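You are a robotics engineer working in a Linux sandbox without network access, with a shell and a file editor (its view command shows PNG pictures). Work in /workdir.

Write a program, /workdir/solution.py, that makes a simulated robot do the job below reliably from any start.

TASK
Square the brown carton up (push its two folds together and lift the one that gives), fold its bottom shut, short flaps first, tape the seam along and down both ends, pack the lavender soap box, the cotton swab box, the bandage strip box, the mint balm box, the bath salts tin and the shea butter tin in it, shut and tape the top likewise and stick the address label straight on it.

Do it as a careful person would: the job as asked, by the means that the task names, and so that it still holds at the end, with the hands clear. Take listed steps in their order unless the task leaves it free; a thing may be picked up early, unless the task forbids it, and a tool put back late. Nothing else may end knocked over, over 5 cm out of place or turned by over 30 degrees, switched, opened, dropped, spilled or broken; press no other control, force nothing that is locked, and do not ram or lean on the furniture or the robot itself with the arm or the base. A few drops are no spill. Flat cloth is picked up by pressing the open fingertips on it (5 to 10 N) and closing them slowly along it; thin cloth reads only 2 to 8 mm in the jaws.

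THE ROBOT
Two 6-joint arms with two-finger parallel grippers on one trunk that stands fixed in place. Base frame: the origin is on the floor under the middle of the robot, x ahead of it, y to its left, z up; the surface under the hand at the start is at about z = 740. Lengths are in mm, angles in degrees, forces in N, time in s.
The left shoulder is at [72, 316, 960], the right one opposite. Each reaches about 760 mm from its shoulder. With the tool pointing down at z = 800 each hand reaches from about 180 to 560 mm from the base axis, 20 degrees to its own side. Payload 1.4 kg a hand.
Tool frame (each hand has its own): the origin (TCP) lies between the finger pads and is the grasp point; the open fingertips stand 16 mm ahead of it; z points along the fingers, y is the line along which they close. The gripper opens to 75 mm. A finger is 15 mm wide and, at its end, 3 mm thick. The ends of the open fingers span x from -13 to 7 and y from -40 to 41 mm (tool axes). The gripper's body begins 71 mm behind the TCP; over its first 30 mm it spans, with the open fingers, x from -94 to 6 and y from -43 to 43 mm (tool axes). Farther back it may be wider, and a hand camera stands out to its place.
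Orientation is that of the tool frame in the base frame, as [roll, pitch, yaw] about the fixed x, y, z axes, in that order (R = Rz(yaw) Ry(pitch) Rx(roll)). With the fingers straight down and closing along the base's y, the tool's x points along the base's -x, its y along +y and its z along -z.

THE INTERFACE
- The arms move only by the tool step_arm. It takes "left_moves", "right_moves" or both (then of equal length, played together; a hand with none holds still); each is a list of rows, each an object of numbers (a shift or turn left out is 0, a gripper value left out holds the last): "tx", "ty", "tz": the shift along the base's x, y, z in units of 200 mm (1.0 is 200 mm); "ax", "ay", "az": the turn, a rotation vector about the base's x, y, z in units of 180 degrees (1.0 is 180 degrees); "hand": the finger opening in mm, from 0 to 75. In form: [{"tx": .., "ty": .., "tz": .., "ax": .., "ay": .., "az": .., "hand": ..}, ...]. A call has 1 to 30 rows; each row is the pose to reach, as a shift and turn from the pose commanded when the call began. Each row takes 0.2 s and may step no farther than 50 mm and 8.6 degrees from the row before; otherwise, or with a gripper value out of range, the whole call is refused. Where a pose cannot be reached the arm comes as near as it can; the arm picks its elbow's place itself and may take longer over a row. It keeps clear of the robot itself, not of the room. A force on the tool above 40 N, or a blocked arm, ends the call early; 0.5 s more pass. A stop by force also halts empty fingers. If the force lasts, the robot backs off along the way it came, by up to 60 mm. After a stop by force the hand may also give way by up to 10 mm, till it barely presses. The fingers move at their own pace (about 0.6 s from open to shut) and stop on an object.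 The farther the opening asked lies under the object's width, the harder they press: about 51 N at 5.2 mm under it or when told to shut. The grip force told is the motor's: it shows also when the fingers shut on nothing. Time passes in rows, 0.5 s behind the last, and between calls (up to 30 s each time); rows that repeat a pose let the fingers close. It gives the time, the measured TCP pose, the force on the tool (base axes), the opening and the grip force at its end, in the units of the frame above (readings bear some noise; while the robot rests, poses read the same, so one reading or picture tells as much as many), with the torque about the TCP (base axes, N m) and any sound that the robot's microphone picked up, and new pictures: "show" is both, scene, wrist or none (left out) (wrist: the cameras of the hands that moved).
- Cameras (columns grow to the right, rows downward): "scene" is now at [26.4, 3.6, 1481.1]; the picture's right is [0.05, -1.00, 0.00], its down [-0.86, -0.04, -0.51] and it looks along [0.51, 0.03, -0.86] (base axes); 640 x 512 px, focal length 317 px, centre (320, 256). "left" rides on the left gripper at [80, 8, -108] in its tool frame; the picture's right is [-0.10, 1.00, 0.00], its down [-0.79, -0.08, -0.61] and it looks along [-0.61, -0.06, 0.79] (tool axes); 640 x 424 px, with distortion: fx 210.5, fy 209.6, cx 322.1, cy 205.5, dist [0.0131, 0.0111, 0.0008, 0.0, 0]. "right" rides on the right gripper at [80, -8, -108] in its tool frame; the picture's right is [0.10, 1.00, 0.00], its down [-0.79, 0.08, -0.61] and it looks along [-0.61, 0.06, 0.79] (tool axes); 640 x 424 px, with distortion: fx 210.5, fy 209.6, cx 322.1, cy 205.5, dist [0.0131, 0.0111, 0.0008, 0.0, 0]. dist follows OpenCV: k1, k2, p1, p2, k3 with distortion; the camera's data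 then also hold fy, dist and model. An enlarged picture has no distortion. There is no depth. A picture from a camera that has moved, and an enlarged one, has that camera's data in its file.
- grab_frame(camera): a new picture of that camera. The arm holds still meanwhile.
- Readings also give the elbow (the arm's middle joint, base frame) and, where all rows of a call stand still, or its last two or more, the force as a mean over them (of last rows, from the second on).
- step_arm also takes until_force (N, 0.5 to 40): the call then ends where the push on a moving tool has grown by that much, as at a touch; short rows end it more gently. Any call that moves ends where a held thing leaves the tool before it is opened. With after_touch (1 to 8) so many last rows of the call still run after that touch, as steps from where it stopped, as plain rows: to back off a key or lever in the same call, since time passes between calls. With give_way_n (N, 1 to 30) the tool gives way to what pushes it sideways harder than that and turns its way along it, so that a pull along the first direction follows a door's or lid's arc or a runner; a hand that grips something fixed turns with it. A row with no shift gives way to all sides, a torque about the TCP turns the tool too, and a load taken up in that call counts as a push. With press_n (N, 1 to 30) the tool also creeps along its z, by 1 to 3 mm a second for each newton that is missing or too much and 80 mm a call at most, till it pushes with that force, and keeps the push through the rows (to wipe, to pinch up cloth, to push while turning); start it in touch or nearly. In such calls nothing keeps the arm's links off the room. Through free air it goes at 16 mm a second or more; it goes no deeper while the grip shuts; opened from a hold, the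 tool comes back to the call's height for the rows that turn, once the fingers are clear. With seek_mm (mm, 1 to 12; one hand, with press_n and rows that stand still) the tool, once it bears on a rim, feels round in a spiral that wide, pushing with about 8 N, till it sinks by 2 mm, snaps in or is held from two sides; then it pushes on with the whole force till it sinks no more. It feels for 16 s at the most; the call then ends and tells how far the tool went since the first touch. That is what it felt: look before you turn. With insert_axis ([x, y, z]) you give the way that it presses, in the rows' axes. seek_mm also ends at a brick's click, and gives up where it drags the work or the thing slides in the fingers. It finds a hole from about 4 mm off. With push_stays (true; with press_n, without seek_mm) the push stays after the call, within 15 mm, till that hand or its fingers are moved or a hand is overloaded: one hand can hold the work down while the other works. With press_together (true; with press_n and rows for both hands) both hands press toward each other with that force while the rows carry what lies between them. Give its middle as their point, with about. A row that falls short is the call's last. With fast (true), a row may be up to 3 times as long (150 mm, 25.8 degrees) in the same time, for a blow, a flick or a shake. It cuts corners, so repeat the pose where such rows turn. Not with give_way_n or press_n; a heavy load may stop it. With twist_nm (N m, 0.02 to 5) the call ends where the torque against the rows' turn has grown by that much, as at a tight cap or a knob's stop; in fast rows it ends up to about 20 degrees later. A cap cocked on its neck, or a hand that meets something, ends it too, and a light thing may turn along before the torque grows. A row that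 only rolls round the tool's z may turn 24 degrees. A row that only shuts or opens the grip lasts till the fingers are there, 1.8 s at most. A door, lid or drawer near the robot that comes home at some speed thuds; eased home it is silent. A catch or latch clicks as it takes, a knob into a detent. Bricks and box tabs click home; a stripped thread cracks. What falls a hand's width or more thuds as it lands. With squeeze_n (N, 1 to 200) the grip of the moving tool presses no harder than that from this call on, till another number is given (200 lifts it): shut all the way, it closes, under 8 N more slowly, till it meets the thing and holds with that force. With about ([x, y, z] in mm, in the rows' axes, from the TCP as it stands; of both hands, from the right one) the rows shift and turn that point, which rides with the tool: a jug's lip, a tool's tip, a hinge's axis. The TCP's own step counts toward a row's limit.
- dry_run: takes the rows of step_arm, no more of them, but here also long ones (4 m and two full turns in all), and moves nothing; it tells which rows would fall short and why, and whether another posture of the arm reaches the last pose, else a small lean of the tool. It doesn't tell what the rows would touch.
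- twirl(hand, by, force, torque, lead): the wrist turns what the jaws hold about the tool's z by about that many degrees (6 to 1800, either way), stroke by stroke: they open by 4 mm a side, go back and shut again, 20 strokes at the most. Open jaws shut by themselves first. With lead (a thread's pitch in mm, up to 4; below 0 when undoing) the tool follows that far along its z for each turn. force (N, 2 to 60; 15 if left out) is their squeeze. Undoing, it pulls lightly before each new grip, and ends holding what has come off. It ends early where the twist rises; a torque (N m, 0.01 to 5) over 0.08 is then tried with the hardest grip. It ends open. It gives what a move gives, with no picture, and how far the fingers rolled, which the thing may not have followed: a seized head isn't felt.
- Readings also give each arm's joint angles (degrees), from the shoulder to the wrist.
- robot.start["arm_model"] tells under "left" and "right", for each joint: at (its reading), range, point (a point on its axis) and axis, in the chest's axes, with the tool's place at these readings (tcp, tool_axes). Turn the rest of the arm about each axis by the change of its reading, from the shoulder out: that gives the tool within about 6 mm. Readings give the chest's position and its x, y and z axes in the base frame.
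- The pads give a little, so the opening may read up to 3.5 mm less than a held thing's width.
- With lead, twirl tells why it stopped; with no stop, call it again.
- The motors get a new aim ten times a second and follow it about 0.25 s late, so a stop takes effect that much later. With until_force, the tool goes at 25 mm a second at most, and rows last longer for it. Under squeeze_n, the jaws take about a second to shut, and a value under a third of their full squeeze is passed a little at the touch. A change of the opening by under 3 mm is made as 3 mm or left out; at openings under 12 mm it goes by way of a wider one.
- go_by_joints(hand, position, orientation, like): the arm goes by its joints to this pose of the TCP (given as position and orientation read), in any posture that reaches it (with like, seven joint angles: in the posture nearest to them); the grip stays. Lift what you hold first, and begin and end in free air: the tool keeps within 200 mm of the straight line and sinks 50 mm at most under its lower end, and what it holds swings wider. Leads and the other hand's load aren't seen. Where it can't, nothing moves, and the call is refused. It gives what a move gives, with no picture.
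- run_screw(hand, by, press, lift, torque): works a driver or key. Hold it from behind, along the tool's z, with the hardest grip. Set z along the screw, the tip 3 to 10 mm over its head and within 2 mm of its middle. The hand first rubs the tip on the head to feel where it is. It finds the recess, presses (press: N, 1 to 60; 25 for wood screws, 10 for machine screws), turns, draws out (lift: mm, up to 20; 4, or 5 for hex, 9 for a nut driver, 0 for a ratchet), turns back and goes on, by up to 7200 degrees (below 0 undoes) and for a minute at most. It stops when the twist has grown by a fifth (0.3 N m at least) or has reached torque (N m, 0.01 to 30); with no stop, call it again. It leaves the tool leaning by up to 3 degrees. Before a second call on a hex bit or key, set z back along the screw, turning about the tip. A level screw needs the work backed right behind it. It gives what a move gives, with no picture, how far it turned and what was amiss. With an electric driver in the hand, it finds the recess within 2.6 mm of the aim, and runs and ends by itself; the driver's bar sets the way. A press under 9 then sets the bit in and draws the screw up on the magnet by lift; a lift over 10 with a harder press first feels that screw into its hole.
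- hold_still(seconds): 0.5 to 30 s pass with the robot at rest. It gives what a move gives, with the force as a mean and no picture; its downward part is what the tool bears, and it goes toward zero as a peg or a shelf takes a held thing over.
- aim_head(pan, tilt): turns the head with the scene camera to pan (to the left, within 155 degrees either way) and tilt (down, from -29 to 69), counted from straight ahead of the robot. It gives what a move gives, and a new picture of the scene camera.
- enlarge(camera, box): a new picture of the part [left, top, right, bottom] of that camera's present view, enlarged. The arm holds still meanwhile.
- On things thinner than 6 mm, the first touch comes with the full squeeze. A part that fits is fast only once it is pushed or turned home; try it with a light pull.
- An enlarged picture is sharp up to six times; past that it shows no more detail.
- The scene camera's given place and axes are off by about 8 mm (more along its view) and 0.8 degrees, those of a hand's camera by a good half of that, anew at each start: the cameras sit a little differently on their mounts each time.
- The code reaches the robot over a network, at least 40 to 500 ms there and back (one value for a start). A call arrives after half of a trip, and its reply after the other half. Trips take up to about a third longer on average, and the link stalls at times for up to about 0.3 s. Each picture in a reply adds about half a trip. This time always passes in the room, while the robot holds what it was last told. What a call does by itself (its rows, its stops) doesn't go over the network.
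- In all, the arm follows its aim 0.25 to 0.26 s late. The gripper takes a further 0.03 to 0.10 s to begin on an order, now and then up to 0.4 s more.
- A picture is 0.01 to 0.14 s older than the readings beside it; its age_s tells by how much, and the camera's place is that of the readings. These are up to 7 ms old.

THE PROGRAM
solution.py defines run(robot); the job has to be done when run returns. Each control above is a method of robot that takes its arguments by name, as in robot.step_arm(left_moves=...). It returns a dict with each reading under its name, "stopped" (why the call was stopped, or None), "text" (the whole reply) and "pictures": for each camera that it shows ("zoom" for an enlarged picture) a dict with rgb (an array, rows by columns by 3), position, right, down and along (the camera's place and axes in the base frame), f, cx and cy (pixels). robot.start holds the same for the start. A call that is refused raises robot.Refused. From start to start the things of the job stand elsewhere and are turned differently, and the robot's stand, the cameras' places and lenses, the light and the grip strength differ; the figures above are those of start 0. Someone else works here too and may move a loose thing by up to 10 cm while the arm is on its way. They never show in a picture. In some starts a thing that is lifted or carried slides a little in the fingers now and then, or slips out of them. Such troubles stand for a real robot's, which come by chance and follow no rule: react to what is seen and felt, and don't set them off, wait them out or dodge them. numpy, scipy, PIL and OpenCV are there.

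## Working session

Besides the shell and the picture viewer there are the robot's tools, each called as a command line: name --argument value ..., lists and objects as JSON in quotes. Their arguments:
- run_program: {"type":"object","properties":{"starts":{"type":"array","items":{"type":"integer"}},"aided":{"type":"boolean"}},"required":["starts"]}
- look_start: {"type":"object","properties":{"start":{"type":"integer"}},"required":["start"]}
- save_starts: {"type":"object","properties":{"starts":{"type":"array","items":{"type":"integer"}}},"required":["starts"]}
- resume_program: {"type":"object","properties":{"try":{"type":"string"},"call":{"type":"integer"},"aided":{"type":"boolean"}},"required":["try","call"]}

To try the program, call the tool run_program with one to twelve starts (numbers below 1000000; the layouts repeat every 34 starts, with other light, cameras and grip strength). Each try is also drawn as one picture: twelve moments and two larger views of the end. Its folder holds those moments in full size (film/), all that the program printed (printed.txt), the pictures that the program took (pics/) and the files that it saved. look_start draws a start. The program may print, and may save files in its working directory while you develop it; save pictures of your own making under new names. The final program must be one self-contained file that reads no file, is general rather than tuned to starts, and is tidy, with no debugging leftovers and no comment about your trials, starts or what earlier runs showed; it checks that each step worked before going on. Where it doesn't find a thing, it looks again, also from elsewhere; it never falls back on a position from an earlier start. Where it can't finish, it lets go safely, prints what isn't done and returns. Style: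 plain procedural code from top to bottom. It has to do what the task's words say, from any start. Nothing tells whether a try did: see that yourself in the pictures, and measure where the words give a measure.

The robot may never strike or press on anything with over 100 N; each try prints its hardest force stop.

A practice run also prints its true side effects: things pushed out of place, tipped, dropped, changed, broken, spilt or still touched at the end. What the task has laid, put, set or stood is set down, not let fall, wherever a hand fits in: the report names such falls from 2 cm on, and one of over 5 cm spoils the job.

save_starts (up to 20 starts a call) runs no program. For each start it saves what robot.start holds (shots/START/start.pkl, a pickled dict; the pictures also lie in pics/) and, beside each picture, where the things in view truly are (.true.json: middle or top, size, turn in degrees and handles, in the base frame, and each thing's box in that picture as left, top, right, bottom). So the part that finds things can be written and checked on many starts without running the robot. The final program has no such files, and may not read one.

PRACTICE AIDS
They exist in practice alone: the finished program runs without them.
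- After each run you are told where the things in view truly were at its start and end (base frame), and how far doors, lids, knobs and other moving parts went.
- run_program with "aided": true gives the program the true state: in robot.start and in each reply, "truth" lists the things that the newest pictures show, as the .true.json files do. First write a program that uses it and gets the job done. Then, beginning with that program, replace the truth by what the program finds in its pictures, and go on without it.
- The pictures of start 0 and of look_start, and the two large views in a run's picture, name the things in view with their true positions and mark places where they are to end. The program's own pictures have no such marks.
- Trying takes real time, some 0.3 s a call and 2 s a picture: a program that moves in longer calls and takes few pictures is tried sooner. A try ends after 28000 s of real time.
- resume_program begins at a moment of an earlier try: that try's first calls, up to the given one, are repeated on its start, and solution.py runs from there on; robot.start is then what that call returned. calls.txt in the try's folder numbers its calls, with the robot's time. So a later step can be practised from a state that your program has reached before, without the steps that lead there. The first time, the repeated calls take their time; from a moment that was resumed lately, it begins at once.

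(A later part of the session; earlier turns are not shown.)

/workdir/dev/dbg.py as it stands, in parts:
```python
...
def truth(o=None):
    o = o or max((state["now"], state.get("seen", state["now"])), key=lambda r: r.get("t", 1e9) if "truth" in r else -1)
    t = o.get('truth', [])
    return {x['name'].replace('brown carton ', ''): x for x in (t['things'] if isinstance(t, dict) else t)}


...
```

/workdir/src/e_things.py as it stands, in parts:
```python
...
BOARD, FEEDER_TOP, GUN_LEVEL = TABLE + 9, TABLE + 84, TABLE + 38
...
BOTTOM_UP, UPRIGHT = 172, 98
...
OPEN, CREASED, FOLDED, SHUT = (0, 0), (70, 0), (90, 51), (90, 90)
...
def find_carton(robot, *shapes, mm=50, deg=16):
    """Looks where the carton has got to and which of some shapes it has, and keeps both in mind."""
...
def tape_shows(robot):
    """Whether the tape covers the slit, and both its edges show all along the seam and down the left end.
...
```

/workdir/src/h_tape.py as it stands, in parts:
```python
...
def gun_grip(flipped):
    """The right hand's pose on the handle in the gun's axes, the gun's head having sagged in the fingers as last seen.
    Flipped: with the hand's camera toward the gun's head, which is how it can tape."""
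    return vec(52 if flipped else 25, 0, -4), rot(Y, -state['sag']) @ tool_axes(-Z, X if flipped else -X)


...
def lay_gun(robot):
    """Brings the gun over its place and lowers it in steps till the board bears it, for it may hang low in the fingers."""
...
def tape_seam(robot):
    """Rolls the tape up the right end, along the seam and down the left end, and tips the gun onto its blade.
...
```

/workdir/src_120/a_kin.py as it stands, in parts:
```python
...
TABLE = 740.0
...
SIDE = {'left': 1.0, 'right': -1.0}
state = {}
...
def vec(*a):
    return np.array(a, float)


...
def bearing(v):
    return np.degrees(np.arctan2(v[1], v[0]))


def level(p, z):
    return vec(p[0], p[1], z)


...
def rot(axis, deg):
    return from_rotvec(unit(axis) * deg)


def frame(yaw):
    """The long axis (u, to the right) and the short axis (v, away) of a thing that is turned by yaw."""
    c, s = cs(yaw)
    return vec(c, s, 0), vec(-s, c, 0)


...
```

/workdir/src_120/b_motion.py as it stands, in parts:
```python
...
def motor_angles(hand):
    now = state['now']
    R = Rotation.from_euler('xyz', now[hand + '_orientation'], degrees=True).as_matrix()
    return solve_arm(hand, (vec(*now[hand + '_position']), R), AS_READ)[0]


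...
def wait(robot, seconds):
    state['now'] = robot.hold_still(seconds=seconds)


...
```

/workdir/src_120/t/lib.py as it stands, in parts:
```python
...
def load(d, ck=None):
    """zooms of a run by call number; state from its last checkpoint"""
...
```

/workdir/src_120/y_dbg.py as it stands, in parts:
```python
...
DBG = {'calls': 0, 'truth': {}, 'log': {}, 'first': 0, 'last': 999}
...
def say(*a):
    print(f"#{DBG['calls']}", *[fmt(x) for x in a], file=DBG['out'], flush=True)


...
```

```bash
cd /workdir; cat > src/x2.txt <<'E'
def again(robot):
    DBG['calls'] = 233
    wait(robot, 0.5)
    now = state['now']
    state['aim'] = {h: motor_angles(h) for h in SIDE}
    for h in SIDE:
        state['now'] = robot.go_by_joints(hand=h, position=list(map(float, now[h + '_position'])), orientation=list(map(float, now[h + '_orientation'])))
    state.update(shape=(BOTTOM_UP, SHUT), carton=(vec(424, -29.5, TABLE), -37.7), gun=(level(vec(300.8, -449.2, 0), GUN_LEVEL), -89.3), flipped=True, hub=vec(5.6, 13.1, 0), sag=0)
    tape_seam(robot)
    lay_gun(robot)
    find_carton(robot)
    say(tape_shows(robot))
JOB = JOB[:5] + (('again', again),)
E
python3 src/mk.py from=107_start161:5 last=5 x2.txt
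```

```text
resume 107_start161 call 156
```

resume_program --try "121_start161" --call 233 --aided true

```text
start 161: the program ran to its end; ended at 627 s after 64 calls; force stops 0; side effects: none; picture: runs/124_start161/film.png
truly, at the start (base frame, mm): brown carton middle [318.0, -38.0, 742.0], turned -85.0 degrees; lavender soap box middle [360.0, 359.0, 763.0], turned 5.0 degrees; brown carton inside top [276.0, -41.0, 818.0], turned -85.0 degrees; cotton swab box middle [470.0, 369.0, 764.0], turned 5.0 degrees; bandage strip box middle [368.0, 275.0, 762.0], turned 5.0 degrees; mint balm box middle [477.0, 285.0, 766.0], turned 5.0 degrees; bath salts tin middle [375.0, 195.0, 773.0], turned 5.0 degrees; shea butter tin middle [485.0, 205.0, 766.0], turned 5.0 degrees; address label middle [430.0, -498.0, 824.0], turned -90.0 degrees; brown carton left bottom flap middle [233.0, -10.0, 748.0], turned to 0.0 degrees (shut 90.0, open 0.0); brown carton left wall middle [315.0, -3.0, 748.0], turned to 2.0 degrees (shut 90.0, open 0.0); brown carton front bottom flap middle [232.0, -45.0, 742.0], turned to 0.0 degrees (shut 90.0, open 0.0); brown carton left top flap middle [397.0, 4.0, 748.0], turned to 0.0 degrees (shut 90.0, open 0.0); brown carton front top flap middle [404.0, -31.0, 742.0], turned to 0.0 degrees (shut 90.0, open 0.0); brown carton back bottom flap middle [244.0, -194.0, 751.0], turned to 0.0 degrees (shut 90.0, open 0.0); brown carton back wall middle [330.0, -187.0, 751.0], turned to 178.0 degrees (shut 90.0, open 0.0)
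truly, at the end (base frame, mm): brown carton middle [380.0, -90.0, 864.0], turned -36.0 degrees; lavender soap box middle [360.0, 359.0, 763.0], turned 5.0 degrees; brown carton inside top [426.0, -28.0, 906.0], turned -36.0 degrees; cotton swab box middle [470.0, 369.0, 764.0], turned 5.0 degrees; bandage strip box middle [368.0, 275.0, 762.0], turned 5.0 degrees; mint balm box middle [477.0, 285.0, 766.0], turned 5.0 degrees; bath salts tin middle [375.0, 195.0, 773.0], turned 5.0 degrees; shea butter tin middle [485.0, 205.0, 766.0], turned 5.0 degrees; address label middle [430.0, -498.0, 824.0], turned -90.0 degrees; red tape gun middle [313.0, -547.0, 779.0], turned -95.0 degrees; label feeder middle [456.0, -498.0, 786.0], turned -90.0 degrees; packing work board middle [405.0, -435.0, 744.0], turned -90.0 degrees; toiletries work board middle [423.0, 275.0, 744.0], turned 5.0 degrees
truly, parts that move: brown carton left bottom flap turns from 90 (shut) to 0 (open) degrees: 0 at the start, 0 to 90 on the way, 90 at the end; brown carton left wall turns from 90 (shut) to 0 (open) degrees: 2 at the start, 2 to 87.7 on the way, 87.7 at the end; brown carton front bottom flap turns from 90 (shut) to 0 (open) degrees: 0 at the start, 0 to 90.3 on the way, 90.3 at the end; brown carton left top flap turns from 90 (shut) to 0 (open) degrees: 0 at the start, 0 to 1 on the way, 1 at the end; brown carton front top flap turns from 90 (shut) to 0 (open) degrees: 0 at the start, 0 to 0.6 on the way, 0.6 at the end; brown carton back bottom flap turns from 90 (shut) to 0 (open) degrees: 0 at the start, 0 to 90.3 on the way, 90.3 at the end; brown carton back wall turns from 90 (shut) to 0 (open) degrees: 178 at the start, 92.3 to 178 on the way, 92.3 at the end; brown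 carton right wall turns from 90 (shut) to 0 (open) degrees: 87.6 at the start, 87.6 to 87.6 on the way, 87.6 at the end
```

```bash
cd /workdir; d=$(ls -d runs/124*); cut -c1-140 $d/log.txt | grep -v "!!  rip"; python3 - <<'E'
import pickle,glob,numpy as np
log=pickle.load(open(glob.glob('/workdir/runs/124*')[0]+'/truth.pkl','rb'))
for c,t in log.items():
    g,k=t.get('red tape gun'),t.get('brown carton')
    if g and k:
        a=np.radians(k['yaw']); v=np.array([-np.sin(a),np.cos(a),0]); print(c,g['centre'],'v',round((np.array(g['centre'])-k['centre']-75*v)@v,1),g['yaw']-k['yaw'],g['tilt'])
E
```

```text
#156 == stage 5 again t=504
#241 holding  | l p[344 33 920] e[8 -8 19] a[-3 -3 -0] F[-4 4 36] g58
#242 holding c[380 -89 864] y-36.0 t90 lbf=90 lw=88 fbf=90 bbf=90 ltf=1
#245   hub [3.1 10.2] 0.73
#245   sag 0.11
#246    roller [150 -56 0] [148.9 -1.4 -52.7] [0.8 1 -2.3]
#247    roller [140 -56 0] [139.1 -0.7 -59.1] [1.4 1.5 -0.2]
#248    roller [122 -56 0 4] [124.9 2.7 -56.5] [1.4 -0.4 -0.2]
#249    roller [124.9 -56 0 7] [122.9 1.9 -56.6] [1.4 -1.7 -0.2]
#250    roller [122.9 -15 0 7 -2] [121.7 2.1 -13] [1.4 -3.2 -0.2]
#251    roller [119.9 -6 0 2.5 -2] [123.9 2.6 1] [1.4 -5 -0.2]
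#252    roller [119.9 -1 0 2.5 -2] [119.8 1.5 7.4] [1.4 -6 -0.2]
#253    roller [119.9 4 0 2.5 -2] [117 -0.7 11.4] [1.4 -5.5 -0.2]
#254    roller [119.9 9 0 2.5 -2] [105.3 -3.7 13.6] [1.4 -3 -0.2]
#255    roller [105.3 10.6 0 2 8] [92.2 -3.6 10.2] [1.4 -0.5 -0.2]
#256    roller [86.2 10.2 0 2 9] [77.1 -0.6 9.9] [1.4 -0 -0.2]
#257    roller [52.9 9.9 0 2 9] [44.1 -0.2 9.9] [7.5 0.1 -0.2]
#258    roller [8.9 9.9 5 2 9] [5.1 0.7 9.2] [10.1 -0.4 -0.2]
#263 aside  | l p[429 57 919] e[24 -33 39] a[-11 -8 -5] F[1 1 22] g0 | r p[449 -43 1108] e[6 2 24] a[3 -5 -0] F[2 1 5] g22
#264 aside c[380 -89 864] y-36.0 t90 bbf=90 lbf=90 lw=88 fbf=90 rbf=90
#265    roller [-60 9.9 40 2 9] [-62.7 2.8 7.3] [12 -2.3 -0.2]
#266    roller [-85 7.3 54 2 9] [-82.5 3.6 6.2] [10.3 -4.9 -0.2]
#267    roller [-98.6 6.2 54 2 8] [-97.6 1.4 6.9] [9.6 -5.8 -0.2]
#268    roller [-104.6 6.2 54 1 6] [-100.9 -1.7 7.7] [9.6 -4.6 -0.2]
#269    roller [-109.6 6.2 54 1 6] [-104.9 -1.3 7.6] [9.6 -3.7 -0.2]
#270    roller [-114.6 6.2 54 1 6] [-108.9 -0.4 7.4] [9.6 -3.4 -0.2]
#271    roller [-119.6 6.2 54 1 6] [-128.2 -8.7 -18.5] [9.6 2.7 -0.2]
#272    roller [-126.6 -17.8 54 0 1] [-122.1 2.4 -24.2] [9.6 1 4.3]
#274    roller [-124.6 -17.8 54 -4 1] [-116.2 0.2 -19.5] [9.6 0.9 5.5]
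#275    roller [-116.2 -17.8 54 -7 1] [-110.6 2.5 -17.9] [9.6 -0.9 5.5]
#276    roller [-116.2 -63.8 52 -7 2] [-110.5 -1.7 -65] [9.6 0.3 5.5]
#277   !!  snap
#277    roller [-116.2 -63.8 44 -5 0] [-111.2 0.8 -62.1] [9.6 -0.3 5.5]
#283    lay 46 1.53
#284    lay 39 2.27
#285    lay 32 1.80
#286    lay 25 0.95
#287    lay 18 1.18
#288    lay 11 1.71
#289    lay 4 2.81
#294   saw (172, (90, 90)) [430.6 -33.5] -35.3 score 1.07 err [6.5 -4.2] 0.7
#295   tape [75.9 76.4 72.1 51.2 57.4 64.7] 0.04
#295 True
#296 == stage 6 end t=626
#297 END c[380 -90 864] y-36.0 t90 
#297 END [430 -498 824] y-90.0 t0 [313 -547 779] y-95.0 t4
242 [314.0, -536.0, 968.0] v -475.4 -60.0 0
245 [607.0, -169.0, 1075.0] v -6.3 -115.0 89
264 [465.0, -55.0, 1070.0] v 2.5 -9.0 89
294 [313.0, -547.0, 779.0] v -484.1 -59.0 4
295 [313.0, -547.0, 779.0] v -484.1 -59.0 4
297 [313.0, -547.0, 779.0] v -484.1 -59.0 4
```

```bash
cd /workdir; cat > src/t/tp6.py <<'E'
exec(open('/workdir/src/t/lib.py').read())
u, v = frame(0)
G = rot(v, -5) @ np.column_stack([-Z, u, -v])
state['sag'] = 0
R_hand = G @ gun_grip(True)[1]
for name, shift, truth in (('121/161', (-1.6, -7.5), (44, 93)), ('107/161', (0.3, -5.6), (47, 93)), ('106/156', (0.4, -2.6), (35, 92)), ('106/148', (0.6, -2.9), (32, 92)), ('122/161', (-2.4, -3.5), (-16, 89))):
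    state['sag'] = np.clip(np.degrees((1.1 * shift[0] - shift[1]) / 77), 0, 8)
    real = R_hand @ gun_grip(True)[1].T
    print(name, 'sag %.1f' % state['sag'], 'model: yaw %.0f, head toward +v by %.1f deg' % (bearing(real[:, 0]), np.degrees(np.arcsin(real[:, 0] @ v))), '| true yaw, tilt', truth)
E
python3 src/t/tp6.py; grep -h "holding  " runs/100_start147/log.txt runs/106_start150/log.txt; diff src_120/h_tape.py src/h_tape.py; diff src_120/e_things.py src/e_things.py
```

```text
121/161 sag 4.3 model: yaw 41, head toward +v by 4.3 deg | true yaw, tilt (44, 93)
107/161 sag 4.4 model: yaw 42, head toward +v by 4.4 deg | true yaw, tilt (47, 93)
106/156 sag 2.3 model: yaw 24, head toward +v by 2.3 deg | true yaw, tilt (35, 92)
106/148 sag 2.6 model: yaw 28, head toward +v by 2.6 deg | true yaw, tilt (32, 92)
122/161 sag 0.6 model: yaw 7, head toward +v by 0.6 deg | true yaw, tilt (-16, 89)
#223 holding  | l p[399 26 924] e[20 -16 20] a[-4 -6 -0] F[-2 1 22] g58
#456 holding  | l p[404 30 852] e[23 -19 20] a[-5 -6 -0] F[-2 -0 21] g58
#523 holding  | l p[392 42 846] e[8 -7 18] a[-2 -2 0] F[-7 6 32] g58
#201 holding  | l p[399 26 924] e[20 -17 21] a[-4 -6 -0] F[-3 2 23] g58
#535 holding  | l p[403 32 850] e[23 -17 21] a[-4 -6 -0] F[-4 1 23] g57
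#600 holding  | l p[394 39 845] e[10 -7 19] a[-2 -3 0] F[-5 4 34] g58
8,9c8,9
< def gun_hold(origin, G, flipped, weight=GUN_WEIGHT, force=np.zeros(3)):
<     """The command for the right hand on the gun's handle, under the gun's weight and a force on its roller.
---
> def gun_grip(flipped):
>     """The right hand's pose on the handle in the gun's axes, the gun's head having sagged in the fingers as last seen.
11c11,17
<     target = origin + G @ vec(52 if flipped else 25, 0, -4), G @ tool_axes(-Z, X if flipped else -X)
---
>     return vec(52 if flipped else 25, 0, -4), rot(Y, -state['sag']) @ tool_axes(-Z, X if flipped else -X)
> 
> 
> def gun_hold(origin, G, flipped, weight=GUN_WEIGHT, force=np.zeros(3)):
>     """The command for the right hand on the gun's handle, under the gun's weight and a force on its roller."""
>     place, R = gun_grip(flipped)
>     target = origin + G @ place, G @ R
32c38,40
<     if not holds_gun() or state['flipped'] and norm(hub_place(robot) - state['hub']) > 14:
---
>     """Makes sure that the gun is still held, and notes its sag: the roll's shift across the camera's slanting line of sight."""
>     shift = hub_place(robot) - state['hub'] if state['flipped'] else np.zeros(3)
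>     if not holds_gun() or norm(shift) > 14:
33a42,43
>     state['sag'] = np.clip(np.degrees((1.1 * shift[0] - shift[1]) / 77), 0, 8)
>     say('  sag', state['sag'])  # dbg
37c47
<     gun = state['gun']
---
>     gun, state['sag'] = state['gun'], 0
109,110c119,120
<         p, R = pose('right')
<         return (p + R @ tool_axes(-Z, X).T @ (ROLLER - vec(52, 0, -4)) - top[0]) @ axes
---
>         (p, R), (place, held) = pose('right'), gun_grip(True)
>         return (p + R @ held.T @ (ROLLER - place) - top[0]) @ axes
170a171,177
> def slit_shows(view, lid):
>     """How plainly the dark slit between the long flaps shows where it shows most, from 0 to 1."""
>     grey = cv2.blur(colours(view, patch(*lid, 200, 24, 1)).mean(-1), (1, 5))
>     darkness = 1 - grey.min(1) / np.median(grey, 1)
>     return np.convolve(darkness, np.ones(12) / 12, 'valid').max()
> 
> 
172c179,180
<     """Whether both edges of the tape show all along the seam and down the left end. Glare may make one stretch faint."""
---
>     """Whether the tape covers the slit, and both its edges show all along the seam and down the left end.
>     Glare may make one stretch of them faint."""
174a183
>     slit = slit_shows(view, (level(box[0], top), box[1]))
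177,178c186,187
<     say('  tape', 100 * np.array(scores))  # dbg
<     return min(scores) > 0.15 and sorted(scores)[1] > 0.35
---
>     say('  tape', 100 * np.array(scores), slit)  # dbg
>     return slit < 0.25 and min(scores) > 0.15 and sorted(scores)[1] > 0.35
```

```bash
cd /workdir; python3 src/mk.py final; cp solution.py final_125.py; wc solution.py; grep -c "dbg\|DBG" solution.py; awk 'length>150' solution.py | wc -l; grep -n "open(\|truth" solution.py
```

```text
 1703 11469 81206 solution.py
0
0
```

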